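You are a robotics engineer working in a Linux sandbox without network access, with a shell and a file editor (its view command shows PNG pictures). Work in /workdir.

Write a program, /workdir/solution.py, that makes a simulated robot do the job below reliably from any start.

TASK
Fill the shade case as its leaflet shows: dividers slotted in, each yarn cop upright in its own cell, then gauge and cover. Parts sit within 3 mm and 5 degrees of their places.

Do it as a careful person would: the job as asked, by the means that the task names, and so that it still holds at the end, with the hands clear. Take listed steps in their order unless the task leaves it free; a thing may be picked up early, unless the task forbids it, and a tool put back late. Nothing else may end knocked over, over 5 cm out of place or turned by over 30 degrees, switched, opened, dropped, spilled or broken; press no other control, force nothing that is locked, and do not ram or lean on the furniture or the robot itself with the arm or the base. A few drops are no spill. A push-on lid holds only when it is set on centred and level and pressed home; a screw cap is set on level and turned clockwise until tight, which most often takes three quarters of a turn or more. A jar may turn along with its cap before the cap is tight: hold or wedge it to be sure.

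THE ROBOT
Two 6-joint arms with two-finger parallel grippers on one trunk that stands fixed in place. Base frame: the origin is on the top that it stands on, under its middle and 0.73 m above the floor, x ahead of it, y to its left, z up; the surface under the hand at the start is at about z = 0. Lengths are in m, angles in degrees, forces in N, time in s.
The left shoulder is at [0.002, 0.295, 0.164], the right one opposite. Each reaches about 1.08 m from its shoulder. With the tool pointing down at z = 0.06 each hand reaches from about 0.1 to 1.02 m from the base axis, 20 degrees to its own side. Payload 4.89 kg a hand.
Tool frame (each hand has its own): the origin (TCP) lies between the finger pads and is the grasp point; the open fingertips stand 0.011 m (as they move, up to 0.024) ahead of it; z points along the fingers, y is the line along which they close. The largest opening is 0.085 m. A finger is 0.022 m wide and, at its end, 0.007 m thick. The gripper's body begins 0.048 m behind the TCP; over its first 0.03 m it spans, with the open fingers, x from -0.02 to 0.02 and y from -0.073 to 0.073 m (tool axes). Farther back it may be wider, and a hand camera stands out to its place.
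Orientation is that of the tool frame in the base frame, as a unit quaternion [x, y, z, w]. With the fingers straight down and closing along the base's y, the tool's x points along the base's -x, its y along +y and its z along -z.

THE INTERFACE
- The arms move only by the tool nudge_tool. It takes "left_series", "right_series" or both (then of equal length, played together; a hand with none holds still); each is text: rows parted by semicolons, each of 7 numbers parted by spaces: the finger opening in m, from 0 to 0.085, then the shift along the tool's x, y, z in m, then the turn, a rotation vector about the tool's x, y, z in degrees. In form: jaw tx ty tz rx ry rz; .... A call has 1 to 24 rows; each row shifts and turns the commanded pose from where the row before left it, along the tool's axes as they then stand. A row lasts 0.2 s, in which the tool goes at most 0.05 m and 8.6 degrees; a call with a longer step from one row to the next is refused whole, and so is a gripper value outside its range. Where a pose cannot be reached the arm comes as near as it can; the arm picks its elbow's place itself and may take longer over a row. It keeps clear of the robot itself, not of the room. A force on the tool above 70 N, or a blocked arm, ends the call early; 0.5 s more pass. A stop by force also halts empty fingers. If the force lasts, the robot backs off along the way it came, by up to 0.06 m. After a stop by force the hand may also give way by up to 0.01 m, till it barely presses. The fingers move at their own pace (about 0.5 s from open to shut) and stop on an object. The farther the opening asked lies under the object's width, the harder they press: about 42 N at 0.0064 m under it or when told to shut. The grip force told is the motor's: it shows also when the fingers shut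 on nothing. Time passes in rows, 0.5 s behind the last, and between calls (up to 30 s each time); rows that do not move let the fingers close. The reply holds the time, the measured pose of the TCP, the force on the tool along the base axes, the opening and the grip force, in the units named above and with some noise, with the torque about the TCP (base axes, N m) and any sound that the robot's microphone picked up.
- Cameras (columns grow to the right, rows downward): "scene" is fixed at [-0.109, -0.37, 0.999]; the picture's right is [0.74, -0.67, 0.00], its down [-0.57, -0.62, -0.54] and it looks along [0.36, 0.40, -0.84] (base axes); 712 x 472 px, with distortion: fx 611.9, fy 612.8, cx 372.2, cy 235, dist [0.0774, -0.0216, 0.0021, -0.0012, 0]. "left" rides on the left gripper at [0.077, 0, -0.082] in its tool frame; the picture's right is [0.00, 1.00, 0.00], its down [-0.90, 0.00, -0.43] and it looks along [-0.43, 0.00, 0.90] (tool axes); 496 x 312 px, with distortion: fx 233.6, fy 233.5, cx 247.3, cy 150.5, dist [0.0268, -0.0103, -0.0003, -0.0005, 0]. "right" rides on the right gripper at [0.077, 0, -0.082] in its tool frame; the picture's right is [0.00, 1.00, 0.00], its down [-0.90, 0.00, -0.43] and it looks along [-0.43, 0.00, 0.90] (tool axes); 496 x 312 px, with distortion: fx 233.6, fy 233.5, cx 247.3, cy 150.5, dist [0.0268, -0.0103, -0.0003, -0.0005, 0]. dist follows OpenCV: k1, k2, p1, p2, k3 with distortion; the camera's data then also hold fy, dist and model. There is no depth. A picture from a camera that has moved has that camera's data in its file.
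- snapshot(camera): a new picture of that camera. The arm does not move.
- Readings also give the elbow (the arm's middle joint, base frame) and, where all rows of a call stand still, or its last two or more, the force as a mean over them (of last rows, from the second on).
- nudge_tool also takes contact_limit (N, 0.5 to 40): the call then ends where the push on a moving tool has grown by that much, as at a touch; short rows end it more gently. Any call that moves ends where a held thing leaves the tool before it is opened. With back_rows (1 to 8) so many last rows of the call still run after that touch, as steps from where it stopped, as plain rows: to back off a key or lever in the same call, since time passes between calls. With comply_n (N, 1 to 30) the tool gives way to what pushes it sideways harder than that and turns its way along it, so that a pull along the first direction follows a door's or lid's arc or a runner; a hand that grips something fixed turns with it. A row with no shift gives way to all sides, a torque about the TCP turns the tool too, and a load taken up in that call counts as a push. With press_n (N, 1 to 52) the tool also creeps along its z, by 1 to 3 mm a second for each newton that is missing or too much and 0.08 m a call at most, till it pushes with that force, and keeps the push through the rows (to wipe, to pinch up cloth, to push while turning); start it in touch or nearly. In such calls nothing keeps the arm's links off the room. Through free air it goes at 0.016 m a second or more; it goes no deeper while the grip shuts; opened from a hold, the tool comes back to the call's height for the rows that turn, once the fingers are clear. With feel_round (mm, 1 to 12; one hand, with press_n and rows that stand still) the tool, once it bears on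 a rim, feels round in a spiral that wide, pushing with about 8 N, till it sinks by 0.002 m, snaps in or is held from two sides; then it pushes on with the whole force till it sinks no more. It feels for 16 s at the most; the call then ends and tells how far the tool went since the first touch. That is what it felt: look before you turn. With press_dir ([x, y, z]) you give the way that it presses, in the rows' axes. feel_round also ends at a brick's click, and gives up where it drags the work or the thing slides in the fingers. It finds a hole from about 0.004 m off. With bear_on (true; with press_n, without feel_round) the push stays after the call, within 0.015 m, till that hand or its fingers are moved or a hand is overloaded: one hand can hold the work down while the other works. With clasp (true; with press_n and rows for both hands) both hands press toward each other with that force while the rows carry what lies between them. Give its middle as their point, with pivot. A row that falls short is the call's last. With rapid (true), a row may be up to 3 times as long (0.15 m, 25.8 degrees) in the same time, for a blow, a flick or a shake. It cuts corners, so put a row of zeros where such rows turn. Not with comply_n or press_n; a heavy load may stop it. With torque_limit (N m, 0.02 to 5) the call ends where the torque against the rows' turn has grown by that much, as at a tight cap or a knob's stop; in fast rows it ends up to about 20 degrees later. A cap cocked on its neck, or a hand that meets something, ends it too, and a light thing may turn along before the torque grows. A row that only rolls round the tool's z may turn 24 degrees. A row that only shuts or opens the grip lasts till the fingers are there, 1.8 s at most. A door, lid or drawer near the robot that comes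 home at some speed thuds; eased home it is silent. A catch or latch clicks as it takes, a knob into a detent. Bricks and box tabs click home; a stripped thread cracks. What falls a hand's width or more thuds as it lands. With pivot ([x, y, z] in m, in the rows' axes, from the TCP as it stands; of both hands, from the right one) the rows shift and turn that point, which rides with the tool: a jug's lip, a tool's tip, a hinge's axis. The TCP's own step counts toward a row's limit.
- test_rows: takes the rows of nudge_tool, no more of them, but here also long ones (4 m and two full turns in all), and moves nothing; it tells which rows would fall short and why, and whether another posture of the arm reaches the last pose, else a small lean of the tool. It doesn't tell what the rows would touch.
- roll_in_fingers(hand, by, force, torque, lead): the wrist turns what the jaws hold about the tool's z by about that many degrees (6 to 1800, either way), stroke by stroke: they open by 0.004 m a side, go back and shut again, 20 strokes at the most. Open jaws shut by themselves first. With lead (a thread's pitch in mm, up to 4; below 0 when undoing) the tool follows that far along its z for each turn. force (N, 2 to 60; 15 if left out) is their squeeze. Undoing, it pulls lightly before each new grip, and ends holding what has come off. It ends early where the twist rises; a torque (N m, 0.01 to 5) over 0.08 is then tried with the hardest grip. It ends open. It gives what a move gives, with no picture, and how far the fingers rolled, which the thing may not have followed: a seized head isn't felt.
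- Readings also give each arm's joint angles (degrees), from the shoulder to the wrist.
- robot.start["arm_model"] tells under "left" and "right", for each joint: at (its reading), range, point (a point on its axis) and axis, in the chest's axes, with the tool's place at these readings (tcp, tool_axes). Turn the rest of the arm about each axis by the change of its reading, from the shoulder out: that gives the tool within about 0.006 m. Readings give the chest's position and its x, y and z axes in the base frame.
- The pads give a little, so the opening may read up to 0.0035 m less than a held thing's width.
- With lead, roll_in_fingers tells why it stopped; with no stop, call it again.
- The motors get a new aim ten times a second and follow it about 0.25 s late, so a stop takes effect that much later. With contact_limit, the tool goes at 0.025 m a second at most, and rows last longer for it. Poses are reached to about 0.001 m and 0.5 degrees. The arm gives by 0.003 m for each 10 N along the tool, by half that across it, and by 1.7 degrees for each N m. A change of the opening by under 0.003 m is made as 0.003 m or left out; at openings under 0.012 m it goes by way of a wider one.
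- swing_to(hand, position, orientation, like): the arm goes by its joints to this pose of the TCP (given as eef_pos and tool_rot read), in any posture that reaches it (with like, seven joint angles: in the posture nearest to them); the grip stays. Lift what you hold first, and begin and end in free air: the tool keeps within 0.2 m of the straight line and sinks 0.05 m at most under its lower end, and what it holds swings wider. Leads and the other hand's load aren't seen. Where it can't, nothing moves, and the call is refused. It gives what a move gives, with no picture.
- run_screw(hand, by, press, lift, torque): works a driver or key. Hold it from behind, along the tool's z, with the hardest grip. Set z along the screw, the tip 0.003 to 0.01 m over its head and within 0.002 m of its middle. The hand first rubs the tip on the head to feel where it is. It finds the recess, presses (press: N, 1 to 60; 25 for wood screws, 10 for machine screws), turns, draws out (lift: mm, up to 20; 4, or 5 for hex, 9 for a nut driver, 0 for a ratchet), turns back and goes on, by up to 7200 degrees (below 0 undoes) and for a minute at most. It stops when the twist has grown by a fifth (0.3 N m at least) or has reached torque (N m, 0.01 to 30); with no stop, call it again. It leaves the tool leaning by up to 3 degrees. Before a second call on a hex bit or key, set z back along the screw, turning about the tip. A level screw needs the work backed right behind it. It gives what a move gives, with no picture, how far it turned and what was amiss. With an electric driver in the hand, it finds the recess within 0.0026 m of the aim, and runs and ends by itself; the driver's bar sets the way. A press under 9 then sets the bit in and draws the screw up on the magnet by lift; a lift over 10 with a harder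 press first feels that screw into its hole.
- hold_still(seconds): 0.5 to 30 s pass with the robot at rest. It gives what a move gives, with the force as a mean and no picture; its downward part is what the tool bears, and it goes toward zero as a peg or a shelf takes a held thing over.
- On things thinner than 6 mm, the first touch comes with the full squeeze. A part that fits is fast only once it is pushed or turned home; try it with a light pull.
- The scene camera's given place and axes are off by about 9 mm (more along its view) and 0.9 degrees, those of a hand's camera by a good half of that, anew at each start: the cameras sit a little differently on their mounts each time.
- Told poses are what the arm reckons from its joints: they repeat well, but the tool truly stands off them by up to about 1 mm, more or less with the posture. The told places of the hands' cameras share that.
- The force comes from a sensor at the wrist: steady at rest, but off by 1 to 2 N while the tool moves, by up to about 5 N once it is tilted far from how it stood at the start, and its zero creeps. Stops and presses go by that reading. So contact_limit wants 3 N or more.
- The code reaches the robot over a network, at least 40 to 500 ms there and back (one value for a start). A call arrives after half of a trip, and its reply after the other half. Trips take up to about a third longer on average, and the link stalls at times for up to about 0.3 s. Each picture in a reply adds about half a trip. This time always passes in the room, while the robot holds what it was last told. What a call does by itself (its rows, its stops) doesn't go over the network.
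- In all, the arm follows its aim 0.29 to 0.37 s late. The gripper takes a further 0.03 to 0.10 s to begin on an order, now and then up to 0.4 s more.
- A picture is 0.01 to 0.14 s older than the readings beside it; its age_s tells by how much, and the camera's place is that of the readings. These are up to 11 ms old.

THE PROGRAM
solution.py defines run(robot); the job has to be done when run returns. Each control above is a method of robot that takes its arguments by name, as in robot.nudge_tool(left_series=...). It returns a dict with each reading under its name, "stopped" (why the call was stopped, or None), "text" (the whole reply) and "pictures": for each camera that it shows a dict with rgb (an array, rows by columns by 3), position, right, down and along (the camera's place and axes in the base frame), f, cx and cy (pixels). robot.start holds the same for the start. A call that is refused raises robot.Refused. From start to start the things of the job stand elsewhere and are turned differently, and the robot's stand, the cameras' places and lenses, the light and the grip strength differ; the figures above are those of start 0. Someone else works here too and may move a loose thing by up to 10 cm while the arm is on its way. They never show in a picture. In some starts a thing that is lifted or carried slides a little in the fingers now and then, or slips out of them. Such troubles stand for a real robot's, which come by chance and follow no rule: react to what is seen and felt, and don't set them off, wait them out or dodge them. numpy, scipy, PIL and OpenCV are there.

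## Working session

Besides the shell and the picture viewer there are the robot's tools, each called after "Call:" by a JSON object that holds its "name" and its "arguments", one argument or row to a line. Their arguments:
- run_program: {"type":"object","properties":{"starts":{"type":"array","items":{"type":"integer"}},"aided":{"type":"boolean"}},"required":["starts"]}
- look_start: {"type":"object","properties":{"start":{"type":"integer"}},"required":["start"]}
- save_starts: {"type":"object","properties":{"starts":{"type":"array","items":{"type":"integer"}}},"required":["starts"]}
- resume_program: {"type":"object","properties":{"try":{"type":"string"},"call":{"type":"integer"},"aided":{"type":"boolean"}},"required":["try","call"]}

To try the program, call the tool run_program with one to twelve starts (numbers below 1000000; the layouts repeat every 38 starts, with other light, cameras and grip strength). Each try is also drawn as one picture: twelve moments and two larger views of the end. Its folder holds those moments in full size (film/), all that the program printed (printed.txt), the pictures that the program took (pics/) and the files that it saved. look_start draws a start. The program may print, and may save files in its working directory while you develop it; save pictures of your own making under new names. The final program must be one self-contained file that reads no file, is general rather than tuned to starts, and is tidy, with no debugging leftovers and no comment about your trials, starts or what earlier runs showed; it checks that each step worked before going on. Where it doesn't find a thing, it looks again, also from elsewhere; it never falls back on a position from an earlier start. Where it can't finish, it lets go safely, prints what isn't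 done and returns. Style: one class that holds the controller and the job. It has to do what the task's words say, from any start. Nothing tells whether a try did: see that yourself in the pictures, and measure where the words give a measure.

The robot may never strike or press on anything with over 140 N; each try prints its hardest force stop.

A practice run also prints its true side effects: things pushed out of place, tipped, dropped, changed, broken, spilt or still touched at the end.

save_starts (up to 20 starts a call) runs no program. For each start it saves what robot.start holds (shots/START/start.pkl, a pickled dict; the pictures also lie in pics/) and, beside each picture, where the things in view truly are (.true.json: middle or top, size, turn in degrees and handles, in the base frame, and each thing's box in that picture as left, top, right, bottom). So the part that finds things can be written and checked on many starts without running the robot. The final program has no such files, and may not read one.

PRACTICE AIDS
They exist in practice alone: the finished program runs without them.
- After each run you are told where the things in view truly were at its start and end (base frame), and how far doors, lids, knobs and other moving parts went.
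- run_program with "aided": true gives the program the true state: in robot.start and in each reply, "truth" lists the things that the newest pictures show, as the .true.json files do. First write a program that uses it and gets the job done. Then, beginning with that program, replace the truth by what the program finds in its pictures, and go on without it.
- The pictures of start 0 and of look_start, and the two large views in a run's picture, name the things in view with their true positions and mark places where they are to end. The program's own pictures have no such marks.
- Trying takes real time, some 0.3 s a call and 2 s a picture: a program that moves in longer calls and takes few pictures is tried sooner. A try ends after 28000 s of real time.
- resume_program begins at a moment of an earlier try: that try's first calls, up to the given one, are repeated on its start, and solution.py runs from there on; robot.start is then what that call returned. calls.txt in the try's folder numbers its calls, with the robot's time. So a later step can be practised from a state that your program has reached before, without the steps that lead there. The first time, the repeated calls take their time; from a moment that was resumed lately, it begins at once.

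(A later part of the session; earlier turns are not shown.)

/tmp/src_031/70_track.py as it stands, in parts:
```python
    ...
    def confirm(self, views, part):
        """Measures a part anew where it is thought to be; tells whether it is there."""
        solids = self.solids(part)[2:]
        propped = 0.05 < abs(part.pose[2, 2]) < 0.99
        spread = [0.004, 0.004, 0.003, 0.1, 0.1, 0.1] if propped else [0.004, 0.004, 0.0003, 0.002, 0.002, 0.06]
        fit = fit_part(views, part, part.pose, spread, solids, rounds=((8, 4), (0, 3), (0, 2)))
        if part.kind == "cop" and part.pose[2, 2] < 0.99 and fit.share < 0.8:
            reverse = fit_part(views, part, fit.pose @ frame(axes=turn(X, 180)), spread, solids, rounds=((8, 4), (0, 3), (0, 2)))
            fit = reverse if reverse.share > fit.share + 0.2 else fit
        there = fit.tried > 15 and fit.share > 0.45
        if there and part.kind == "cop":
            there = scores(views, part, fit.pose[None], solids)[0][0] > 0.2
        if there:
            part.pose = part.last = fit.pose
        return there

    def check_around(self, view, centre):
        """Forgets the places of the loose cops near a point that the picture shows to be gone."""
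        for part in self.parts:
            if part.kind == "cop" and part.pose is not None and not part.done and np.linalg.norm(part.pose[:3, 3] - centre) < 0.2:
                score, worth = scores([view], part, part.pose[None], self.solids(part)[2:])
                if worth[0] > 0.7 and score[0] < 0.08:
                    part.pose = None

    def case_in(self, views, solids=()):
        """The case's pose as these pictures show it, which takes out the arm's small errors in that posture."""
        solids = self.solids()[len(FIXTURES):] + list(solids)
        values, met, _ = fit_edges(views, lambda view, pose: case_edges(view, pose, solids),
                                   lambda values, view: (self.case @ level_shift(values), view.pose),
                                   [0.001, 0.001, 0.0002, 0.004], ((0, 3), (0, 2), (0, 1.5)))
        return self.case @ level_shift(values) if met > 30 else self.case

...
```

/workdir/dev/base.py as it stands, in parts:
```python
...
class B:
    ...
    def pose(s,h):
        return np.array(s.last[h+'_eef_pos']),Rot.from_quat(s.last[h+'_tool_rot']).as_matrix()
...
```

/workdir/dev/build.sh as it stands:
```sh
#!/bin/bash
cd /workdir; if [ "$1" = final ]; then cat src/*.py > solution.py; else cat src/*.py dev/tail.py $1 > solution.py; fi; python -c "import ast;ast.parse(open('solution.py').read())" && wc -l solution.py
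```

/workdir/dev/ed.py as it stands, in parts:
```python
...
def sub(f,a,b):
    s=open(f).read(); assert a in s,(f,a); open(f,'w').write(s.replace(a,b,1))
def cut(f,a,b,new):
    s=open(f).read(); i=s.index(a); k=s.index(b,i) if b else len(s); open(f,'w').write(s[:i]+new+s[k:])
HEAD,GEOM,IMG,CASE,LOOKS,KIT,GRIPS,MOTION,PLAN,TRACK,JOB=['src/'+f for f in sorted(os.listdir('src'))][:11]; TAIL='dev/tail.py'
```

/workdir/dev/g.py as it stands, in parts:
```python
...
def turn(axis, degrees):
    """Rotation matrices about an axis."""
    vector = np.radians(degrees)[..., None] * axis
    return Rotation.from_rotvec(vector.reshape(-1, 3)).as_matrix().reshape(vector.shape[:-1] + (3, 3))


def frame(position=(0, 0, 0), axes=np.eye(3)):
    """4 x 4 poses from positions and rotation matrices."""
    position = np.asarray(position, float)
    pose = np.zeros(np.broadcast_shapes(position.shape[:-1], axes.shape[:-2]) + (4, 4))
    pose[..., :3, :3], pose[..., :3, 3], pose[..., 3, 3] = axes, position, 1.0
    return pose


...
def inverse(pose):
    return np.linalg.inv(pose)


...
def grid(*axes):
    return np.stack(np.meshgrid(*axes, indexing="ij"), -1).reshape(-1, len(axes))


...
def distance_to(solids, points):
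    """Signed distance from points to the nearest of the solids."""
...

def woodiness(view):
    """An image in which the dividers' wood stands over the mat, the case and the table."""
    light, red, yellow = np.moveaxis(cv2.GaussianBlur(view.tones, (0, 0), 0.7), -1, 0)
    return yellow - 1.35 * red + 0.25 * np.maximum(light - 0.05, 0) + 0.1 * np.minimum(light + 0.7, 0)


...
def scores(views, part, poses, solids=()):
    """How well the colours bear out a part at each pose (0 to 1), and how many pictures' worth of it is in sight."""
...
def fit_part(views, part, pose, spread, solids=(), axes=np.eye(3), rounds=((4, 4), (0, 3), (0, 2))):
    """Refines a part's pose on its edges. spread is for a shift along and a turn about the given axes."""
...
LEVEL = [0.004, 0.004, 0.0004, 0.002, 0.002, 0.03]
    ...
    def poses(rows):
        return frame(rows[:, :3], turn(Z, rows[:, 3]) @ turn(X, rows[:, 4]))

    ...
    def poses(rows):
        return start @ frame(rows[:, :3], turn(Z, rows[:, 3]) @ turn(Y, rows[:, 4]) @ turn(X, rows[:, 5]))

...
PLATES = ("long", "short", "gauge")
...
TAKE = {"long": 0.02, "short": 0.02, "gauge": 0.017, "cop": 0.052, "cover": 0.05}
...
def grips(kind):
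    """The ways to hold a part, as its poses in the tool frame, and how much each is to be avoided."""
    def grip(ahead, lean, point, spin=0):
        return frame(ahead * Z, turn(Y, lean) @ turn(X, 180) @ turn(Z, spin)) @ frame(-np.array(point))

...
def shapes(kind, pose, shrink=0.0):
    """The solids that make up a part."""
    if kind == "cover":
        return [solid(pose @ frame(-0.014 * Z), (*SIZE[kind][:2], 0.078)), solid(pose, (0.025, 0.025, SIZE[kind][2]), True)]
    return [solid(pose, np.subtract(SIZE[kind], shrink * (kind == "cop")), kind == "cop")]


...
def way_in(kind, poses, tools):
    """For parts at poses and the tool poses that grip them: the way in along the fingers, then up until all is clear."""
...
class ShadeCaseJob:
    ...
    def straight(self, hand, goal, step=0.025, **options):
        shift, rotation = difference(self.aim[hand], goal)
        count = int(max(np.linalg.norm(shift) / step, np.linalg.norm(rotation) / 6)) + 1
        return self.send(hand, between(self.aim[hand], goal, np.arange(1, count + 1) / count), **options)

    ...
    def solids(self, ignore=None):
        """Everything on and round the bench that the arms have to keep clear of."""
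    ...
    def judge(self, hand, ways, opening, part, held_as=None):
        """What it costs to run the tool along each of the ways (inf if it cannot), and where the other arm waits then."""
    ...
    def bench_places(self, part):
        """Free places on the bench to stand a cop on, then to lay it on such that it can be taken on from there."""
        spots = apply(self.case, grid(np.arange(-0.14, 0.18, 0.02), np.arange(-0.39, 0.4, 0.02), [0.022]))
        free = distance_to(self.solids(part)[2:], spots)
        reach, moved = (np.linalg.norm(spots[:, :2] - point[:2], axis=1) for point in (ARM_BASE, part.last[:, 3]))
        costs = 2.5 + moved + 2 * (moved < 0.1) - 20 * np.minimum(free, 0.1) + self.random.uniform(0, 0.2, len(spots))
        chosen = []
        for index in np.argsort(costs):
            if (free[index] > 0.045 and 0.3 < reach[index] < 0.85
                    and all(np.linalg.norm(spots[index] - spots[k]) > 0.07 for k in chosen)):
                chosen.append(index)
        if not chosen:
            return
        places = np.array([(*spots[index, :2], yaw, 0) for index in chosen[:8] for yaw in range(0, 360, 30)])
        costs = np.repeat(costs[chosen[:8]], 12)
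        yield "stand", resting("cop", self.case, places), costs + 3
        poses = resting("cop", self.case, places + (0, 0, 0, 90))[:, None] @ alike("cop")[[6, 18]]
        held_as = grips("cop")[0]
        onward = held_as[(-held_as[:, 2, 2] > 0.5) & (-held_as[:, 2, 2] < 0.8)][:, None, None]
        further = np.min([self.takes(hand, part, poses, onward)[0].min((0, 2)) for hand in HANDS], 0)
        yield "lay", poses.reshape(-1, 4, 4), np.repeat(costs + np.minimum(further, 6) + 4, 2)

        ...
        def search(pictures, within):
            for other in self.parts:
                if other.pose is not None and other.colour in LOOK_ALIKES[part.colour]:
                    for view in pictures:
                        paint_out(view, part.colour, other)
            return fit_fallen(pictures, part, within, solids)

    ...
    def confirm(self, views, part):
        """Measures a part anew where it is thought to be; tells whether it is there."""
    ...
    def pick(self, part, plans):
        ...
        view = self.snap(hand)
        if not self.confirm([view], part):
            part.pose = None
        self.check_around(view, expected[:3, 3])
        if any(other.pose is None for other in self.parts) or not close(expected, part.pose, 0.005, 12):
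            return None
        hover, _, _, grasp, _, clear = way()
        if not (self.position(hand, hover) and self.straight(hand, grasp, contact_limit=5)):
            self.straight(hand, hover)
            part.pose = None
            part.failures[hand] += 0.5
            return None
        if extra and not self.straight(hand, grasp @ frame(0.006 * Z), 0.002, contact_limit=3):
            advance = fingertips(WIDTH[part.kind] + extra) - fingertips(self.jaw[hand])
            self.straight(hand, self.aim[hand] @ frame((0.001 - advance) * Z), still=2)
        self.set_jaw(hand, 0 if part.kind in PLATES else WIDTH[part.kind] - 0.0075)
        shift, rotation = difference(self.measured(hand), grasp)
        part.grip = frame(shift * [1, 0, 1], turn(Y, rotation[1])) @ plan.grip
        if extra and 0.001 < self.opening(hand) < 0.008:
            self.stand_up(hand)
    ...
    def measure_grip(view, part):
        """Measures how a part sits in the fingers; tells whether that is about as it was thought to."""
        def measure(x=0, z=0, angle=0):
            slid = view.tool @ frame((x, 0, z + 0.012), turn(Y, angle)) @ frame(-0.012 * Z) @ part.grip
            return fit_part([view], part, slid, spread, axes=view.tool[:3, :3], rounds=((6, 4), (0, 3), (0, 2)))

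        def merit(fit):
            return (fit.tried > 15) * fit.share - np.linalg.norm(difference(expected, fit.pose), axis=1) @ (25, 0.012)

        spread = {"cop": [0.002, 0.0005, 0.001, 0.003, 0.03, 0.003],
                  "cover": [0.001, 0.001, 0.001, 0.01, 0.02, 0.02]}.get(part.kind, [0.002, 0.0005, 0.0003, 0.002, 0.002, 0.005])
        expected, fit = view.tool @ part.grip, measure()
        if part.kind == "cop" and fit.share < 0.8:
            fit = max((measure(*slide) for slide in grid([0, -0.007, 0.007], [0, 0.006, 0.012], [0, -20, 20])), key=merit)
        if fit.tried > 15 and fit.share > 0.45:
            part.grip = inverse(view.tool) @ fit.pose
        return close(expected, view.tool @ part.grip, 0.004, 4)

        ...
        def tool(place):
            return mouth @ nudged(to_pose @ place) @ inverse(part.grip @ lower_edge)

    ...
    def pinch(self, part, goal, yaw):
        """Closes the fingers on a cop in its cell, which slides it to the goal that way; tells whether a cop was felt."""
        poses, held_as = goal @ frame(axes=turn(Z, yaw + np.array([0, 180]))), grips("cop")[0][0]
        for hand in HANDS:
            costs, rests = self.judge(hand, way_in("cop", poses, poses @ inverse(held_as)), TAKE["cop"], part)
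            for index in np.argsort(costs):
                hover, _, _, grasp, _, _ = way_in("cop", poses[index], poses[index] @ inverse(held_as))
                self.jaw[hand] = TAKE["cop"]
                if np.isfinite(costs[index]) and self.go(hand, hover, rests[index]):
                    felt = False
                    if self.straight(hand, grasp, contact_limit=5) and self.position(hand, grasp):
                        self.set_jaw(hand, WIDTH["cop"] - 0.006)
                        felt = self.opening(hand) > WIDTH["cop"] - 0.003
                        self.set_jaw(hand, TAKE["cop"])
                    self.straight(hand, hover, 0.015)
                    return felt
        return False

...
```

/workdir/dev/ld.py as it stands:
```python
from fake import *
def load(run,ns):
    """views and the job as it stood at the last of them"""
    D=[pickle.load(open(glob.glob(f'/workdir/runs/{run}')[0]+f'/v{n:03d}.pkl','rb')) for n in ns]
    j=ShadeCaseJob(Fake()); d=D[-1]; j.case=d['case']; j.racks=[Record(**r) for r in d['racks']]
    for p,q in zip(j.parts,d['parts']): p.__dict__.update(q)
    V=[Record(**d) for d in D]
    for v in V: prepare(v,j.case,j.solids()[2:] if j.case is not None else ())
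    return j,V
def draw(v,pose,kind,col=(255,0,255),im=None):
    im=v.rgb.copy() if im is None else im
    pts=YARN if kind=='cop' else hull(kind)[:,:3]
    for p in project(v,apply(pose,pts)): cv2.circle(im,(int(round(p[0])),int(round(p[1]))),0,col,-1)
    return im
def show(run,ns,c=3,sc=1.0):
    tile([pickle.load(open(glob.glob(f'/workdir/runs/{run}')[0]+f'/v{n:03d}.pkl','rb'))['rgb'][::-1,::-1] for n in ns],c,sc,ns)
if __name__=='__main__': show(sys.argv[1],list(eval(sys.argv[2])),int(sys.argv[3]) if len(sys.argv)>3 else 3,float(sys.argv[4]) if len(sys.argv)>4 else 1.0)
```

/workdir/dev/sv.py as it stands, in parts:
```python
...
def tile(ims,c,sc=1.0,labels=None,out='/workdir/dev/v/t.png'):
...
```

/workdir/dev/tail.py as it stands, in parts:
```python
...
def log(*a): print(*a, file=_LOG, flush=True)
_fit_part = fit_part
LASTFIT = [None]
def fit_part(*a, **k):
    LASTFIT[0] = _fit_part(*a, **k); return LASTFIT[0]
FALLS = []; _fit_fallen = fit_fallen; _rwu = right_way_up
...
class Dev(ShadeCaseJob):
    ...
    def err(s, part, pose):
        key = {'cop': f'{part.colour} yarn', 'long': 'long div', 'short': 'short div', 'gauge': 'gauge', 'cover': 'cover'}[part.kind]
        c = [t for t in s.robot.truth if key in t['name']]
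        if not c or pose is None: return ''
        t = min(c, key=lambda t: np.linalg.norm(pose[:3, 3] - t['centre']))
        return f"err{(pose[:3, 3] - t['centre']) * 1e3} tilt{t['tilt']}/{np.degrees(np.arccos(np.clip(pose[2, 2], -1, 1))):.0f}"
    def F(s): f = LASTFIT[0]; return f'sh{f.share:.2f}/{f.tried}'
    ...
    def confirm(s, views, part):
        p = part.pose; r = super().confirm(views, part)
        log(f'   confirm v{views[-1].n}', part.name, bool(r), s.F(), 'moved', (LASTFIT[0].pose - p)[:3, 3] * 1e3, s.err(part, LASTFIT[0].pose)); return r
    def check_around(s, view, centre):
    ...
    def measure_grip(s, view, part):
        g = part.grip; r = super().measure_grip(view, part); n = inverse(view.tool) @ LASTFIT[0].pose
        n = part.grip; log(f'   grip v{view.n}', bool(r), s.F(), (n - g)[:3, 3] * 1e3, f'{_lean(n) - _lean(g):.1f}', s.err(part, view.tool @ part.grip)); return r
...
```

```bash
cd /workdir/dev; cat > /tmp/t6.py <<'E'
from ld import *
j,V=load('034_start119',[24]); p=j.parts[1]
for dx in (-0.018,-0.012,-0.006,0,0.006,0.012,0.018):
    f=fit_part(V,p,p.pose@frame(dx*X),[0.004,0.004,0.0003,0.002,0.002,0.06],j.solids(p)[2:],rounds=((8,4),(0,3),(0,2)))
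    print(dx,f.share,f.tried,f.pose[:3,3]*1e3)
j,V=load('034_start119',[25]); p=j.parts[1]; v=V[0]
for dx in (-0.018,-0.012,-0.006,0,0.006,0.012,0.018):
    f=fit_part(V,p,v.tool@frame(dx*X)@p.grip,[0.002, 0.0005, 0.0003, 0.002, 0.002, 0.005],axes=v.tool[:3,:3],rounds=((6,4),(0,3),(0,2)))
    print(dx,f.share,f.tried,(inverse(v.tool)@f.pose-p.grip)[:3,3]*1e3)
import re
from collections import defaultdict
S=defaultdict(list)
for f in sorted(glob.glob('/workdir/runs/03[0134]*/log.txt')):
    name=''
    for l in open(f):
        m=re.search(r'PLAN (.*?) \[',l)
        if m: name=m.group(1); kind=name.split()[-2] if 'div' in name else name.split()[-1]
        m=re.search(r'(confirm|grip) v(\d+).* True sh(\d\.\d\d)',l)
        if m and kind in ('long','short','gauge'): S[m.group(1),kind].append(float(m.group(3)))
for k,v in S.items(): print(k,len(v),np.percentile(v,[0,2,5,10,25,50])*100)
E
./pd /tmp/t6.py; grep -n 'def find_dividers' -A34 ../src/40_kit.py; grep -n 'def fit_edges' -A48 ../src/20_image.py; ./pd ld.py '034_start119' '[17,18,19,20,24,25]' 3 1.2
```

```text
-0.018 0.9705882352941176 68 [176.5 269.3  25.7]
-0.012 0.9705882352941176 68 [176.5 269.3  25.7]
-0.006 0.9705882352941176 68 [176.5 269.4  25.7]
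0 0.6764705882352942 68 [176.5 280.3  25.8]
0.006 0.7352941176470589 68 [176.5 287.3  25.8]
0.012 0.7058823529411765 68 [176.5 295.2  25.8]
0.018 0.6764705882352942 68 [176.5 301.9  25.8]
-0.018 0.4827586206896552 29 [-18.    0.2  -0. ]
-0.012 0.5806451612903226 31 [-11.5   0.1   0. ]
-0.006 0.6875 32 [-5.8  0.1  0. ]
0 0.6944444444444444 36 [1.3 0.1 0. ]
0.006 0.6410256410256411 39 [7.9 0.1 0. ]
0.012 0.9705882352941176 34 [10.8  0.1 -0.1]
0.018 0.8235294117647058 34 [17.   0.1 -0.1]
('confirm', 'long') 67 [68.  75.  78.6 82.2 91.  97. ]
('grip', 'long') 58 [ 0.  65.6 69.  76.7 88.  93. ]
('confirm', 'short') 93 [ 68.   70.   74.6  84.   93.  100. ]
('grip', 'short') 82 [55.  56.  62.2 71.  74.  78.5]
('confirm', 'gauge') 39 [68.  69.5 72.7 73.8 79.  85. ]
('grip', 'gauge') 18 [65.  66.4 68.4 70.4 76.2 80. ]
84:def find_dividers(views, area, solids):
85-    """The likeliest dividers that stand on the mat, by their light top edges, as (kind, pose)."""
86-    def pattern(x, y):
87-        return (x < 0.07) * (1.0 * (y < 0.002) - ((y > 0.004) & (y < 0.009)))
88-
89-    plan, found = thin_lines(views, 0, 0.041, area, solids), []
90-    for score, pose in best_matches(plan, pattern, 0.075, np.arange(-90, 90, 2), 7, 0.14):
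91-        steps = np.arange(-0.15, 0.1501, 0.002)
92-        spots = (apply(pose, grid(steps, [-0.007, -0.002, 0, 0.002, 0.007], [0])) - plan.points[0, 0]) / plan.cell
93-        values = sample(plan.values, spots[:, 1::-1]).reshape(-1, 5)
94-        present = np.clip(4 * (values[:, 1:4].max(1) - values[:, ::4].mean(1)) / score - 1.8, -1, 1)
95-        _, kind, middle = max((present[np.abs(steps - middle) < SIZE[kind][0] / 2].sum(), kind, middle)
96-                              for kind in ("long", "short") for middle in steps[np.abs(steps) < 0.05])
97-        if score > 0.15 and distance_to(solids, pose[:3, 3]) > 0.005:
98-            found.append((kind, pose @ frame((middle, 0, -0.015))))
99-    return found
100-
101-
102-def find_cover(views, area, solids, height=0.0865):
103-    """The likeliest level pose of the cover, by its brass frame at that height."""
104-    def pattern(x, y):
105-        beyond = np.abs(np.maximum(x - 0.1095, y - 0.0925))
106-        return 1.0 * (beyond < 0.002) - ((beyond > 0.003) & (beyond < 0.007))
107-
108-    plan = thin_lines(views, 2, height, area, solids)
109-    return best_matches(plan, pattern, 0.155, np.arange(-90, 90, 2))[0][1] @ frame(-0.0245 * Z)
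110-
111-
112-def rough_places(views, part, area):
113-    """The likeliest places, at several heights, for a plate or the cover that has fallen, as level poses."""
114-    def pattern(x, y):
115-        return (x < half) * (1.0 * (y < 0.008) - ((y > 0.03) & (y < 0.04)))
116-
117-    if part.kind == "cover":
118-        return [find_cover(views, area, (), height) for height in (0.0865, 0.1, 0.114, 0.127, 0.145)]
129:def fit_edges(views, edges, place, spread, rounds):
130-    """Moves a model until its edges lie on those in the pictures.
131-
132-    place(values, view) gives the poses of the model and of the camera; edges(view, pose) gives, for each kind of
133-    edge, an image that falls across it, the least fall that counts, its points on the model and their normals in
134-    the picture. spread tells how far each value is expected from zero. Each round gives how many pixels the model
135-    as a whole, and then each point, may be off. Returns the values, and how many edge points were met of how many.
136-    """
137-    values = np.zeros(len(spread) + 1)
138-    spread = np.r_[spread, 0.5]
139-    for slack, reach in rounds:
140-        found, tried = [], 0
141-        for view in views:
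142-            pose, camera = place(values, view)
143-            moved = Record(**{**vars(view), "pose": camera})
144-            kinds = [(image, least, project(moved, apply(pose, points)), normals, points)
145-                     for image, least, points, normals in edges(moved, pose) if len(points)]
146-            shift = best_shift([kind[:4] for kind in kinds], slack) if slack and kinds else 0.0
147-            for image, least, pixels, normals, points in kinds:
148-                pixels = pixels + shift
149-                offsets, falls = find_steps(image, pixels, normals, reach)
150-                good = falls > least
151-                found.append((view, points[good], (pixels + offsets[:, None] * normals)[good], normals[good]))
152-                tried += len(points)
153-        if sum(len(points) for _, points, _, _ in found) < 8:
154-            return values[:-1], 0, tried
155-
156-        def misses(trial):
157-            poses = {id(view): place(trial, view) for view in views}
158-            return np.concatenate([dot(pixels - project(view, apply(poses[id(view)][0], points), poses[id(view)][1]), normals)
159-                                   - trial[-1] for view, points, pixels, normals in found])
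160-
161-        for scale in max(0.35, reach / 5) + np.array([slack / 2, slack / 6, 0, 0]):
162-            miss = misses(values)
163-            slopes = np.stack([(misses(values + step) - miss) / 0.01 for step in np.diag(0.01 * spread)], 1)
164-            weights = 1 / (scale ** 2 + miss ** 2) / 4
165-            values = values - spread * np.linalg.solve(slopes.T * weights @ slopes + np.eye(len(values)),
166-                                                       slopes.T @ (weights * miss) + values / spread)
167-    return values[:-1], (np.abs(misses(values)) < 1.0).sum(), tried
168-
169-
170-def seen_edges(view, pose, points, tangents, outward, solids):
171-    """Those of a model's edge points that are in sight, and their normals in the picture, to the side of outward."""
172-    pixels, ahead, aside = (project(view, apply(pose, points + 1e-4 * step)) for step in (0, tangents, outward))
173-    normals = unit((ahead - pixels)[:, ::-1] * [1, -1])
174-    seen = in_sight(view, apply(pose, points), solids)
175-    return points[seen], (normals * np.sign(dot(aside - pixels, normals))[:, None])[seen]
176-
177-
```

```bash
cd /workdir/dev; grep -A40 'PLAN cover' ../runs/034_start113/log.txt | cut -c1-150 | head -44; grep -A14 'PLAN cover' ../runs/034_start115/log.txt | cut -c1-150; ./pd ld.py '034_start113' '[100,101,102,103,104,109]' 3 1.2;  grep -h 'down False' ../runs/0[123]*/log.txt | sed 's/.* \([0-9.]*\) *\]/\1/' | cut -d. -f1 | sort -n | uniq -c
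```

```text
[760 1426s] PLAN cover [469.8 314.4  62. ] ['right home lean0 cost0.3'] cpu0.4
   confirm v100 cover True sh0.78/147 moved [ 0.5 -0.2  0.3] 
   pick right w28.1 lean-0
   grip v101 True sh0.05/120 [0. 0. 0.] 0.0 
   down False [ 0.6  0.1 14.1]
   down False [ 0.2 -0.  14.1]
   down False [ 0.6  0.2 13.9]
   down False [ 0.3  0.6 13.7]
   down False [ 0.5  0.  14.5]
   down False [ 0.8  1.  14.1]
   down False [-0.4  0.4 15.1]
   grip v102 True sh0.07/120 [0. 0. 0.] 0.0 
   down False [ 0.3  1.1 14. ]
   down False [-0.2  0.4 13.8]
   down False [ 0.1 -0.8 13.8]
   down False [-0.4 -0.5 14.3]
   down False [-0.1 -0.7 15.8]
   down False [ 0.4 -0.9 16.4]
   down False [-0.9 -0.9 17.3]
   grip v103 True sh0.12/121 [0. 0. 0.] 0.0 
   down False [-0.9  0.  14.5]
[872 1633s] MEASURE v108 case [0.1 1.1] red 0.6,-0.2 pin -0.1,0.1 ora -1.6,-0.2 yel 0.2,-0.5 gre -0.2,0.5 tea -1.1,0.3 blu -0.3,-0.0 pur -0.2,1.2 whi 
[872 1633s] PLAN cover [435.2 339.   76.1] ['right home lean0 cost0.2'] cpu0.4
   confirm v109 cover False sh0.41/138 moved [ 5.9 -0.5 -0. ] 
   pick None None
[882 1656s] identify v110-112 cpu0 missing: ['cover']
[894 1678s] FALLEN v110-118 cover ['m0.68', 'm0.57'] [435.  337.7  61.8]  cpu7
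[894 1678s] PLAN cover [435.  337.7  61.8] ['right home lean0 cost0.6'] cpu0.4
   confirm v119 cover True sh0.84/150 moved [0.3 0.7 0.3] 
   pick right w27.8 lean0
   grip v120 True sh0.72/123 [ 0.1  0.1 -0.4] -0.2 
   down True [0.3 0.1 1.3]
   verify v121 cover True sh0.75/177 [ 0.5 -0.5  0.7] 
AUDIT [] [ 0.3 -0.2 -0.5] -0.11 gauge unseen cover unseen
[928 1754s] END []
[674 1368s] PLAN cover [519.  399.   63.3] ['left home lean0 cost0.9'] cpu0.2
   confirm v83 cover True sh0.76/178 moved [-0.8 -0.5  0.2] 
   pick left w27.9 lean-0
   grip v84 True sh0.49/146 [1.  0.7 1.7] 0.3 
   down False [-0.1  0.1 34.2]
   down False [ 0.3 -0.3 32.9]
   down False [ 0.  -0.2 33.5]
   down False [ 0.5 -0.4 33.1]
   down False [ 0.7 -0.3 32.5]
   down False [ 0.  -0.2 32.2]
   down True [ 0.1 -0.1  4.6]
   verify v85 cover True sh0.79/183 [0.6 0.5 0.3] 
AUDIT [] [-0.1 -0.1  0.3] 0.07 black cop unseen gauge unseen cover unseen
[740 1517s] END []
      5 
      1 6
      1 8
     10 9
      1 12
      4 13
      6 14
      2 15
      1 16
      1 17
      2 18
      1 19
      2 20
      1 21
      1 23
      1 24
      1 27
      5 28
      2 29
      1 30
      2 31
      4 32
      2 33
      1 34
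      9 35
      1 36
      1 39
      1 95
```

View /workdir/dev/v/t.png

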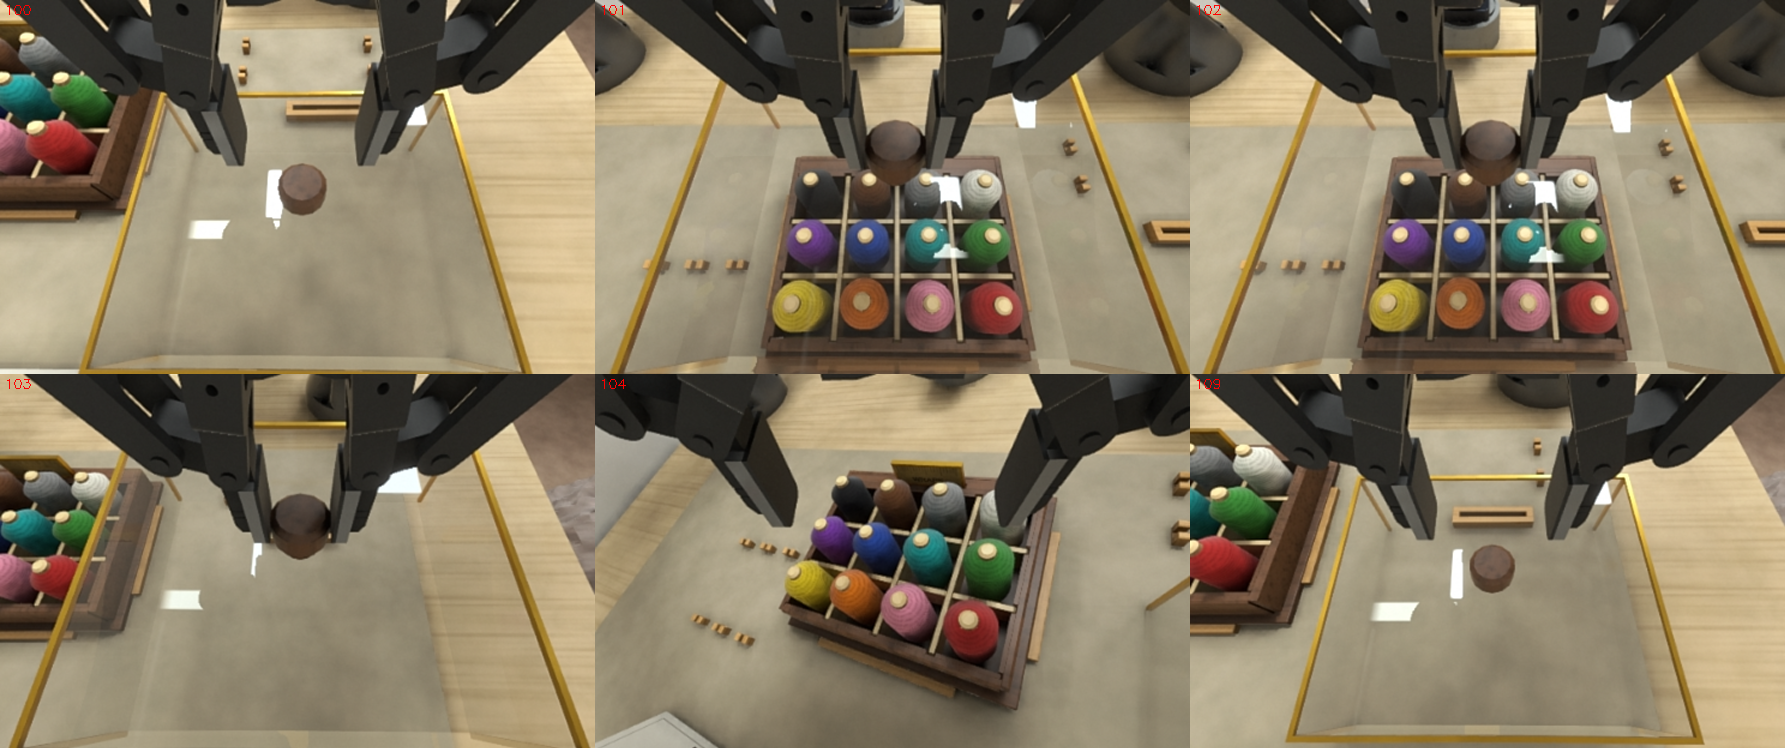

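```bash
cd /workdir; cat > /tmp/e.py <<'E'
from ed import *
sub(JOB,'''        if part.kind == "cop" and fit.share < 0.8:
            fit = max((measure(*slide) for slide in grid([0, -0.007, 0.007], [0, 0.006, 0.012], [0, -20, 20])), key=merit)
''','''        if part.kind not in PLATES and fit.share < 0.8:
            shift, angle = (0.007, 20) if part.kind == "cop" else (0.004, 4)
            fit = max((measure(*slide) for slide in grid([0, -shift, shift], [0, 0.006, 0.012], [0, -angle, angle])), key=merit)
''')
cut(TRACK,'''        fit = fit_part(views, part, part.pose, spread, solids, rounds=((8, 4), (0, 3), (0, 2)))
        if part.kind == "cop" and part.pose[2, 2] < 0.99''','''        if there:
            part.pose = part.last = fit.pose''','''        fit = fit_part(views, part, part.pose, spread, solids, rounds=WIDE_SEARCH)
        changes = frame(np.outer([-0.012, 0.012], X)) if part.kind in PLATES else [frame(axes=turn(X, 180))] * lying
        for other in [fit_part(views, part, fit.pose @ change, spread, solids, rounds=WIDE_SEARCH) for change in changes]:
            fit = other if other.share > fit.share + 0.2 else fit
        there = fit.tried > 15 and fit.share > 0.45
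        if there and part.kind == "cop" and (fit.tried < 35 or fit.share < 0.9):
            there = scores(views, part, fit.pose[None], solids)[0][0] > 0.2
''')
sub(TRACK,'''        propped = 0.05 < abs(part.pose[2, 2]) < 0.99
''','''        propped, lying = 0.05 < abs(part.pose[2, 2]) < 0.99, bool(part.kind == "cop" and part.pose[2, 2] < 0.99)
''')
sub(LOOKS,'''

def woodiness(view):''','''
WIDE_SEARCH = ((8, 4), (0, 3), (0, 2))


def woodiness(view):''')
cut(TRACK,'''    def check_around(self, view, centre):''','''    def case_in(''','''    def loose_near(self, centre, reach):
        """The cops and the cover that stand loose within that reach of a point."""
        return [part for part in self.parts if part.kind not in PLATES and part.pose is not None and not part.done
                and distance_to(shapes(part.kind, part.pose), centre) < reach]

    def check_around(self, view, centre):
        """Forgets the places of the loose things near a point that the picture shows to be gone."""
        for part in self.loose_near(centre, 0.18):
            solids = self.solids(part)[2:]
            if part.kind == "cop":
                score, worth = scores([view], part, part.pose[None], solids)
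                gone = worth[0] > 0.7 and score[0] < 0.08
            else:
                fit = fit_part([view], part, part.pose, LEVEL, solids)
                gone = fit.tried > 20 and fit.share < 0.2
            if gone:
                part.pose = None

''')
sub(JOB,'''            self.straight(hand, hover)
            part.pose = None
            part.failures[hand] += 0.5
''','''            touched = self.state["stopped"]
            self.straight(hand, hover)
            for other in [part] + (self.loose_near(expected[:3, 3], 0.12) if touched else []):
                other.pose = None
            part.failures[hand] += 0.5
''')
sub(JOB,'''turn(Z, yaw + np.array([0, 180]))), grips("cop")[0][0]''','''turn(Z, yaw + grid([0, 180], [0, -6, 6]).sum(1))), grips("cop")[0][0]''')
sub(JOB,'''            for index in np.argsort(costs):
                hover, _, _, grasp, _, _ = way_in("cop", poses[index]''','''            for index in np.argsort(costs + np.tile([0, 2, 2], 2))[:3]:
                hover, _, _, grasp, _, _ = way_in("cop", poses[index]''')
E
dev/pd /tmp/e.py; awk 'length>130' src/*.py; cat dev/ed.py | head -30; grep -n 'LEVEL' src/*.py | head -3; sed -n '/def confirm/,/def loose_near/p' src/70_track.py; cat dev/off.py | head -20
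```

```text
import os; os.chdir('/workdir')
def sub(f,a,b):
    s=open(f).read(); assert a in s,(f,a); open(f,'w').write(s.replace(a,b,1))
def cut(f,a,b,new):
    s=open(f).read(); i=s.index(a); k=s.index(b,i) if b else len(s); open(f,'w').write(s[:i]+new+s[k:])
HEAD,GEOM,IMG,CASE,LOOKS,KIT,GRIPS,MOTION,PLAN,TRACK,JOB=['src/'+f for f in sorted(os.listdir('src'))][:11]; TAIL='dev/tail.py'
src/40_kit.py:6:LEVEL = [0.004, 0.004, 0.0004, 0.002, 0.002, 0.03]
src/40_kit.py:54:    spread = [0.004, 0.004, 0.001] + [0.03] * 3 if part.kind == "cop" else LEVEL
src/70_track.py:74:            fit = fit_part(views, part, find_cover(views, area, self.solids()[2:]), LEVEL, self.solids()[2:])
    def confirm(self, views, part):
        """Measures a part anew where it is thought to be; tells whether it is there."""
        solids = self.solids(part)[2:]
        propped, lying = 0.05 < abs(part.pose[2, 2]) < 0.99, bool(part.kind == "cop" and part.pose[2, 2] < 0.99)
        spread = [0.004, 0.004, 0.003, 0.1, 0.1, 0.1] if propped else [0.004, 0.004, 0.0003, 0.002, 0.002, 0.06]
        fit = fit_part(views, part, part.pose, spread, solids, rounds=WIDE_SEARCH)
        changes = frame(np.outer([-0.012, 0.012], X)) if part.kind in PLATES else [frame(axes=turn(X, 180))] * lying
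        for other in [fit_part(views, part, fit.pose @ change, spread, solids, rounds=WIDE_SEARCH) for change in changes]:
            fit = other if other.share > fit.share + 0.2 else fit
        there = fit.tried > 15 and fit.share > 0.45
        if there and part.kind == "cop" and (fit.tried < 35 or fit.share < 0.9):
            there = scores(views, part, fit.pose[None], solids)[0][0] > 0.2
        if there:
            part.pose = part.last = fit.pose
        return there

    def loose_near(self, centre, reach):
import sys,glob,pickle,time,os; sys.path.insert(0,'/workdir/dev')
src=''.join(open(f).read() for f in sorted(glob.glob('/workdir/src/*.py')))
open('/workdir/dev/g.py','w').write(src)
from g import *
from sv import tile
np.set_printoptions(suppress=True,precision=1,linewidth=200)
def surveys():
    for f in sorted(glob.glob('/workdir/runs/01[12]_start*/survey.pkl'),key=lambda f:int(f.split('start')[1].split('/')[0])):
        d=pickle.load(open(f,'rb')); d['views']=[Record(**v) for v in d['views']]; d['n']=int(f.split('start')[1].split('/')[0]); yield d
def prep(v):
    v.depth=free_sight(v,None); v.light=((cv2.cvtColor(v.rgb,cv2.COLOR_RGB2GRAY)/np.float32(255))**2.2).astype('f4')
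    ref=np.median(v.rgb[v.depth>1],0); v.light/=np.float32((ref.mean()/255)**2.2*2.5); v.tones=tones(v,ref)
def yaw(T): return np.degrees(np.arctan2(T[1,0],T[0,0]))
COL='red pink orange yellow green teal blue purple white grey brown black'.split()
def tpose(t):
    if 'cop' not in t['name']: return frame(t['centre'],turn(Z,t['yaw']))
    if t['centre'][2]<0.03: return frame(t['centre'],turn(Z,t['yaw']-90)@turn(Y,90))
    return frame(t['centre'])
def ready():
    if os.path.exists('/tmp/ready.pkl'): return pickle.load(open('/tmp/ready.pkl','rb'))
```

```bash
cd /workdir/dev; cat > /tmp/t7.py <<'E'
from ld import *
import re, g
n_c=0; cov=[]
for f in sorted(glob.glob('/workdir/runs/03[0134]*/log.txt')):
    run=f.split('/')[3]; name=''
    for l in open(f):
        m=re.search(r'PLAN (.*?) \[',l)
        if m: name=m.group(1)
        m=re.search(r'(confirm|grip) v(\d+).* (True|False) sh(\d\.\d\d)',l)
        if not m or (m.group(1)=='grip' and name!='cover'): continue
        j,V=load(run,[int(m.group(2))]); v=V[0]
        if m.group(1)=='grip':
            p=j.parts[-1]; g0=p.grip.copy(); r=j.measure_grip(v,p); fit=fit_part(V,p,v.tool@p.grip,[0.001, 0.001, 0.001, 0.01, 0.02, 0.02])
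            print(run,v.n,'cover grip',r,m.group(4),'->%.2f'%fit.share,(p.grip-g0)[:3,3]*1e3,'was',l.split('[')[1].strip()); continue
        name=re.search(r'confirm v\d+ (.*?) (True|False)',l).group(1)
        p=[q for q in j.parts if q.name==name][0]; p0=p.pose; r=j.confirm(V,p); n_c+=1
        old=np.array(re.search(r'moved \[(.*?)\]',l).group(1).split(),float)
        if str(bool(r))!=m.group(3) or (r and np.abs((p.pose-p0)[:3,3]*1e3-old).max()>3): print(run,v.n,'CHANGED',r,(p.pose-p0)[:3,3]*1e3,l.strip())
        c=j.parts[-1]
        if c in j.loose_near(p0[:3,3],0.18) and c is not p:
            fit=fit_part(V,c,c.pose,LEVEL,j.solids(c)[2:]); cov.append((fit.share,fit.tried))
            if fit.tried>20 and fit.share<0.45: print(run,v.n,'cover',name,fit.tried,'%.2f'%fit.share)
print(n_c,len(cov))
j,V=load('034_start123',[88])
for name in ('grey cop','brown cop'):
  p=[q for q in j.parts if q.name==name][0]; held_as=grips('cop')[0][0]
  for yaw in (45,135):
    poses=j.case@p.home@frame(axes=turn(Z,yaw+grid([0,180],[0,-6,6]).sum(1)))
    print(name,yaw,j.judge('right',way_in('cop',poses,poses@inverse(held_as)),TAKE['cop'],p)[0])
E
./pd /tmp/t7.py
```

```text
030_start13 135 cover grip True 0.73 ->0.69 [ 0.7  0.1 -0.2] was 0.7  0.1 -0.2] 0.0
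030_start23 109 cover grip True 0.66 ->0.68 [ 0.1  0.3 -0.4] was 0.5 -0.   0.3] 0.7
030_start23 131 cover grip True 0.76 ->0.76 [-0.4  1.1 -0.1] was -0.4  1.1 -0.1] 0.6
030_start29 134 cover grip True 0.60 ->0.79 [ 2.1  0.1 -0.8] was 0.5 0.5 0.2] 0.0
030_start32 108 cover grip True 0.56 ->0.69 [ 1.7  0.5 -0.6] was -0.2  0.5 -0.3] -0.1
030_start39 125 cover grip True 0.72 ->0.71 [ 0.5  1.  -0.1] was 0.5  1.  -0.1] -0.3
030_start4 113 cover grip True 0.72 ->0.75 [ 0.   0.8 -0.6] was 0.   0.8 -0.6] -0.1
033_start104 98 cover grip True 0.78 ->0.75 [-0.3  1.2 -0.7] was -0.3  1.2 -0.7] 0.1
034_start112 66 CHANGED True [-1.  1.  0.] confirm v66 brown cop False sh1.00/48 moved [-1.  1.  0.] err[-1.1 -0.2  0. ] tilt90/90
034_start112 69 CHANGED True [-0.9  1.   0. ] confirm v69 brown cop False sh0.96/49 moved [-0.9  1.   0. ] err[-0.9  0.3  0. ] tilt90/90
034_start112 72 CHANGED True [-1.1  0.5  0. ] confirm v72 brown cop False sh0.98/49 moved [-1.1  0.5  0. ] err[-1.  -0.1  0. ] tilt90/90
034_start112 128 cover grip True 0.71 ->0.74 [ 1.8 -0.2 -0.7] was 0.8 -0.  -0.2] -0.1
034_start113 101 cover grip False 0.05 ->0.73 [ 0.3  0.3 13.4] was 0. 0. 0.] 0.0
034_start113 102 cover grip False 0.07 ->0.73 [ 0.9  0.4 13.2] was 0. 0. 0.] 0.0
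034_start113 103 cover grip False 0.12 ->0.70 [-0.4  1.5 13. ] was 0. 0. 0.] 0.0
034_start113 120 cover grip True 0.72 ->0.73 [ 0.1  0.1 -0.4] was 0.1  0.1 -0.4] -0.2
034_start114 83 cover grip True 0.64 ->0.63 [ 0.6 -0.2 -0.2] was 0.6 -0.2  0. ] -0.1
034_start115 84 cover grip True 0.49 ->0.56 [1.  0.7 1.7] was 1.  0.7 1.7] 0.3
034_start116 88 cover grip True 0.68 ->0.66 [ 0.7  0.1 -0.4] was 0.7  0.1 -0.4] 0.1
034_start117 83 cover grip True 0.53 ->0.63 [ 2.6 -1.1  0.6] was -0.  -0.9  0.6] 0.0
034_start117 93 cover grip True 0.81 ->0.82 [ 0.9  0.1 -0.8] was 0.9  0.1 -0.8] 0.0
034_start118 89 cover grip True 0.61 ->0.70 [-0.1  0.7 -0. ] was -0.1  0.7 -0. ] 0.1
034_start119 24 CHANGED True [ -0.2 -12.4  -0.1] confirm v24 front long divider True sh0.68/68 moved [-0.2 -1.4  0. ] err[ 0.5 10.3 -0.2] tilt0/0
034_start119 37 cover front long divider 21 0.00
034_start119 80 cover gauge 47 0.00
034_start119 84 cover gauge 48 0.00
034_start119 88 cover gauge 48 0.00
034_start119 92 cover gauge 50 0.00
034_start119 96 cover gauge 47 0.00
034_start119 100 cover gauge 39 0.00
034_start119 104 cover gauge 48 0.00
034_start119 108 cover gauge 38 0.00
034_start119 112 cover gauge 30 0.00
034_start119 116 cover gauge 52 0.00
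034_start119 120 cover gauge 46 0.00
034_start119 124 cover gauge 35 0.00
034_start119 128 cover gauge 46 0.00
034_start119 132 cover gauge 47 0.00
034_start120 110 cover grip True 0.63 ->0.64 [-0.4  0.2  0.1] was -0.4  0.2  0.1] -0.0
034_start121 44 CHANGED True [ 0.3 -0.1 -0. ] confirm v44 yellow cop True sh0.63/46 moved [ 3.6 -0.2 -0. ] err[ 4.1  0.5 -0. ] tilt90/90
034_start121 75 cover grip True 0.65 ->0.80 [ 1.8  0.1 -0.6] was 0.6 -0.  -0.2] 0.7
034_start121 85 cover grip True 0.78 ->0.80 [ 1.3  0.3 -1.2] was 1.2  0.3 -1.2] -0.0
034_start122 64 CHANGED True [ 0.   0.1 -0. ] confirm v64 yellow cop True sh0.86/50 moved [ 1.5 -3.5 -0. ] err[ 2.1 -4.  -0. ] tilt90/90
034_start122 101 cover grip False 0.34 ->0.60 [ 1.5 -0.5  4.7] was 0. 0. 0.] 0.0
034_start123 89 cover grip True 0.73 ->0.73 [ 1.7  0.4 -0.7] was 0.6  0.1 -0.7] 0.0
525 111
grey cop 45 [inf 1.5 inf inf 1.3 inf]
grey cop 135 [inf inf inf inf inf inf]
brown cop 45 [inf inf inf inf inf inf]
brown cop 135 [1.4 inf 1.9 1.4 inf 2. ]
```

```bash
cd /workdir; cat > /tmp/e.py <<'E'
from ed import *
sub(JOB,'''        if part.kind not in PLATES and fit.share < 0.8:
            shift, angle = (0.007, 20) if part.kind == "cop" else (0.004, 4)
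''','''        good, shift, angle = {"cop": (0.8, 0.007, 20), "cover": (0.55, 0.004, 4)}.get(part.kind, (0, 0, 0))
        if fit.share < good:
''')
sub(TAIL,'''        log(f'   confirm v{views[-1].n}', part.name, bool(r), s.F(), 'moved', (LASTFIT[0].pose - p)[:3, 3] * 1e3, s.err(part, LASTFIT[0].pose)); return r''',
'''        LASTFIT[0] = max(FITS, key=lambda f: f.share)
        log(f'   confirm v{views[-1].n}', part.name, bool(r), s.F(), 'moved', (part.pose - p)[:3, 3] * 1e3, s.err(part, part.pose)); return r''')
sub(TAIL,'''p = part.pose; r = super().confirm''','''p = part.pose; FITS.clear(); r = super().confirm''')
sub(TAIL,'''    LASTFIT[0] = _fit_part(*a, **k); return LASTFIT[0]''','''    LASTFIT[0] = _fit_part(*a, **k); FITS.append(LASTFIT[0]); return LASTFIT[0]''')
sub(TAIL,'''LASTFIT = [None]''','''LASTFIT = [None]; FITS = []''')
sub(TAIL,'''g = part.grip; r = super().measure_grip(view, part);''','''g = part.grip; FITS.clear(); r = super().measure_grip(view, part); LASTFIT[0] = max(FITS, key=lambda f: f.share);''')
E
dev/pd /tmp/e.py; awk 'length>130' src/*.py; cd dev; ./build.sh; grep -B3 -A6 'LOST red' ../runs/034_start118/log.txt | cut -c1-200;  grep -B3 -A6 'LOST white' ../runs/034_start123/log.txt | cut -c1-200; grep -B4 -A8 'SHORT travel' ../runs/034_start119/log.txt | cut -c1-200; grep -B4 -A8 'SHORT set_jaw' ../runs/034_start113/log.txt | cut -c1-200
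```

```text
2166 solution.py
   verify v35 right short divider True sh0.93/56 [-1.7  0.1 -0.7] err[-1.   1.2 -0.8] tilt0/0
[310 659s] PLAN red cop [  74.8 -178.1   18. ] ['right home lean-40 cost5.3'] cpu0.8
   confirm v36 red cop True sh1.00/53 moved [ 0.2  0.4 -0. ] err[-0.   0.3 -0. ] tilt90/90
[318 682s] LOST red cop w27.9 at [  75.  -177.8   18. ]
   pick None None
[327 707s] identify v37-39 cpu0 missing: [] red cop [ 19.4 -78.2  18. ] z0.00
[327 707s] PLAN red cop [ 19.4 -78.2  18. ] ['left lay lean110 cost11.3'] cpu0.9
   confirm v40 red cop True sh0.98/49 moved [-0.   0.1  0. ] err[ 0.4 -0.1  0. ] tilt90/90
   pick left w35.6 lean110
   grip v41 True sh0.96/45 [ 0.8  0.2 -0.7] -0.3 err[-0.5 -0.5  1.5] tilt91/90
   down True [-0.5  0.7  0.4]
[508 1050s] PLAN white cop [ 433.7 -339.4   43.5] ['right home lean0 cost1.3'] cpu1.4
   confirm v58 white cop True sh0.81/70 moved [0.2 0.5 0. ] err[-0.   0.1 -0.5] tilt0/0
[515 1064s] LOST white cop w28.5 at [ 434.  -339.4   43.5]
   pick None None
[523 1081s] identify v59-61 cpu0 missing: [] white cop [ 490.4 -329.    43.5] z1.00
[523 1081s] PLAN white cop [ 490.4 -329.    43.5] ['right home lean0 cost1.4'] cpu1.2
   confirm v62 white cop True sh0.80/69 moved [-0.2  0.7  0. ] err[-0.8  0.7 -0.5] tilt0/0
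   pick right w35.5 lean0
   grip v63 True sh0.47/49 [ 0.4  0.  -0. ] -0.0 err[0.4 0.1 0.1] tilt0/0
   down True [0.3 0.5 1. ]
[522 996s] PLAN teal cop [ 172.  -395.3   43.5] ['left home lean40 cost2.0'] cpu0.4
   confirm v61 teal cop True sh0.88/72 moved [ 0.3 -0.  -0. ] err[-0.8 -0.3 -0.5] tilt0/0
   pick left w36.0 lean40
   SHORT travel<go<carry<put  left [ 237.9 -238.9 -592.2] q [ 45. -30.  48.  51.  93.   1.] F [-0.5, 0.5, 0.8]
   travel failed left [533 1021s]
   grip v62 True sh0.83/64 [ 0.9  0.5 -0.1] -0.5 err[ 1.2 -0.3  0.5] tilt0/1
   down True [-0.3  0.4  0.1]
[543 1040s] PLAN blue cop [168.5 -32.4  43.5] ['right home lean0 cost0.9'] cpu1.2
   confirm v63 blue cop True sh0.86/70 moved [ 0.6 -0.8  0.1] err[ 1.1 -1.2 -0.4] tilt0/0
   pick right w35.2 lean-0
   grip v64 True sh0.82/50 [ 0.9  0.1 -0.3] 0.8 err[ 0.1 -0.7  0.5] tilt0/1
   down True [0.4 0.3 0.1]
[335 613s] identify v35-37 cpu0 missing: ['right short divider']
[347 636s] FALLEN v35-43 right short divider ['m0.57', 'm0.58', 'c0.55'] [ 419.8 -135.4   16.7] err[-0.2  0.6 -1.3] tilt121/114 cpu10
[347 636s] PLAN right short divider [ 419.8 -135.4   16.7] ['left pass w26 lean-160 cost12.2'] cpu0.6
   confirm v44 right short divider True sh0.74/90 moved [-0.8  0.2  0.3] err[-1.   0.8 -1. ] tilt121/117
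   SHORT set_jaw<pick<advance<run  left [ -0.4   6.4 -13.6] q [44. 43. 71. 94. 85. 44.] F [-3.2, -9.9, 29.9]
[360 666s] LOST right short divider w4.1 at [ 417.5 -135.6   16.7]
   pick None None
[369 685s] identify v45-47 cpu0 missing: ['right short divider']
[382 713s] FALLEN v45-53 right short divider ['m0.64', 'm0.74', 'c0.18'] [ 419.6 -136.1   23.3] err[-1.4 -0.1 -0.7] tilt180/180 cpu9
[382 713s] PLAN right short divider [ 419.6 -136.1   23.3] ['right pass w0 lean160 cost7.7'] cpu0.7
   confirm v54 right short divider True sh0.84/79 moved [0.4 0.3 0. ] err[-1.   0.2 -0.7] tilt180/180
   pick right w4.1 lean160
   LEVEL [ 0.  -0.   3.8]
```

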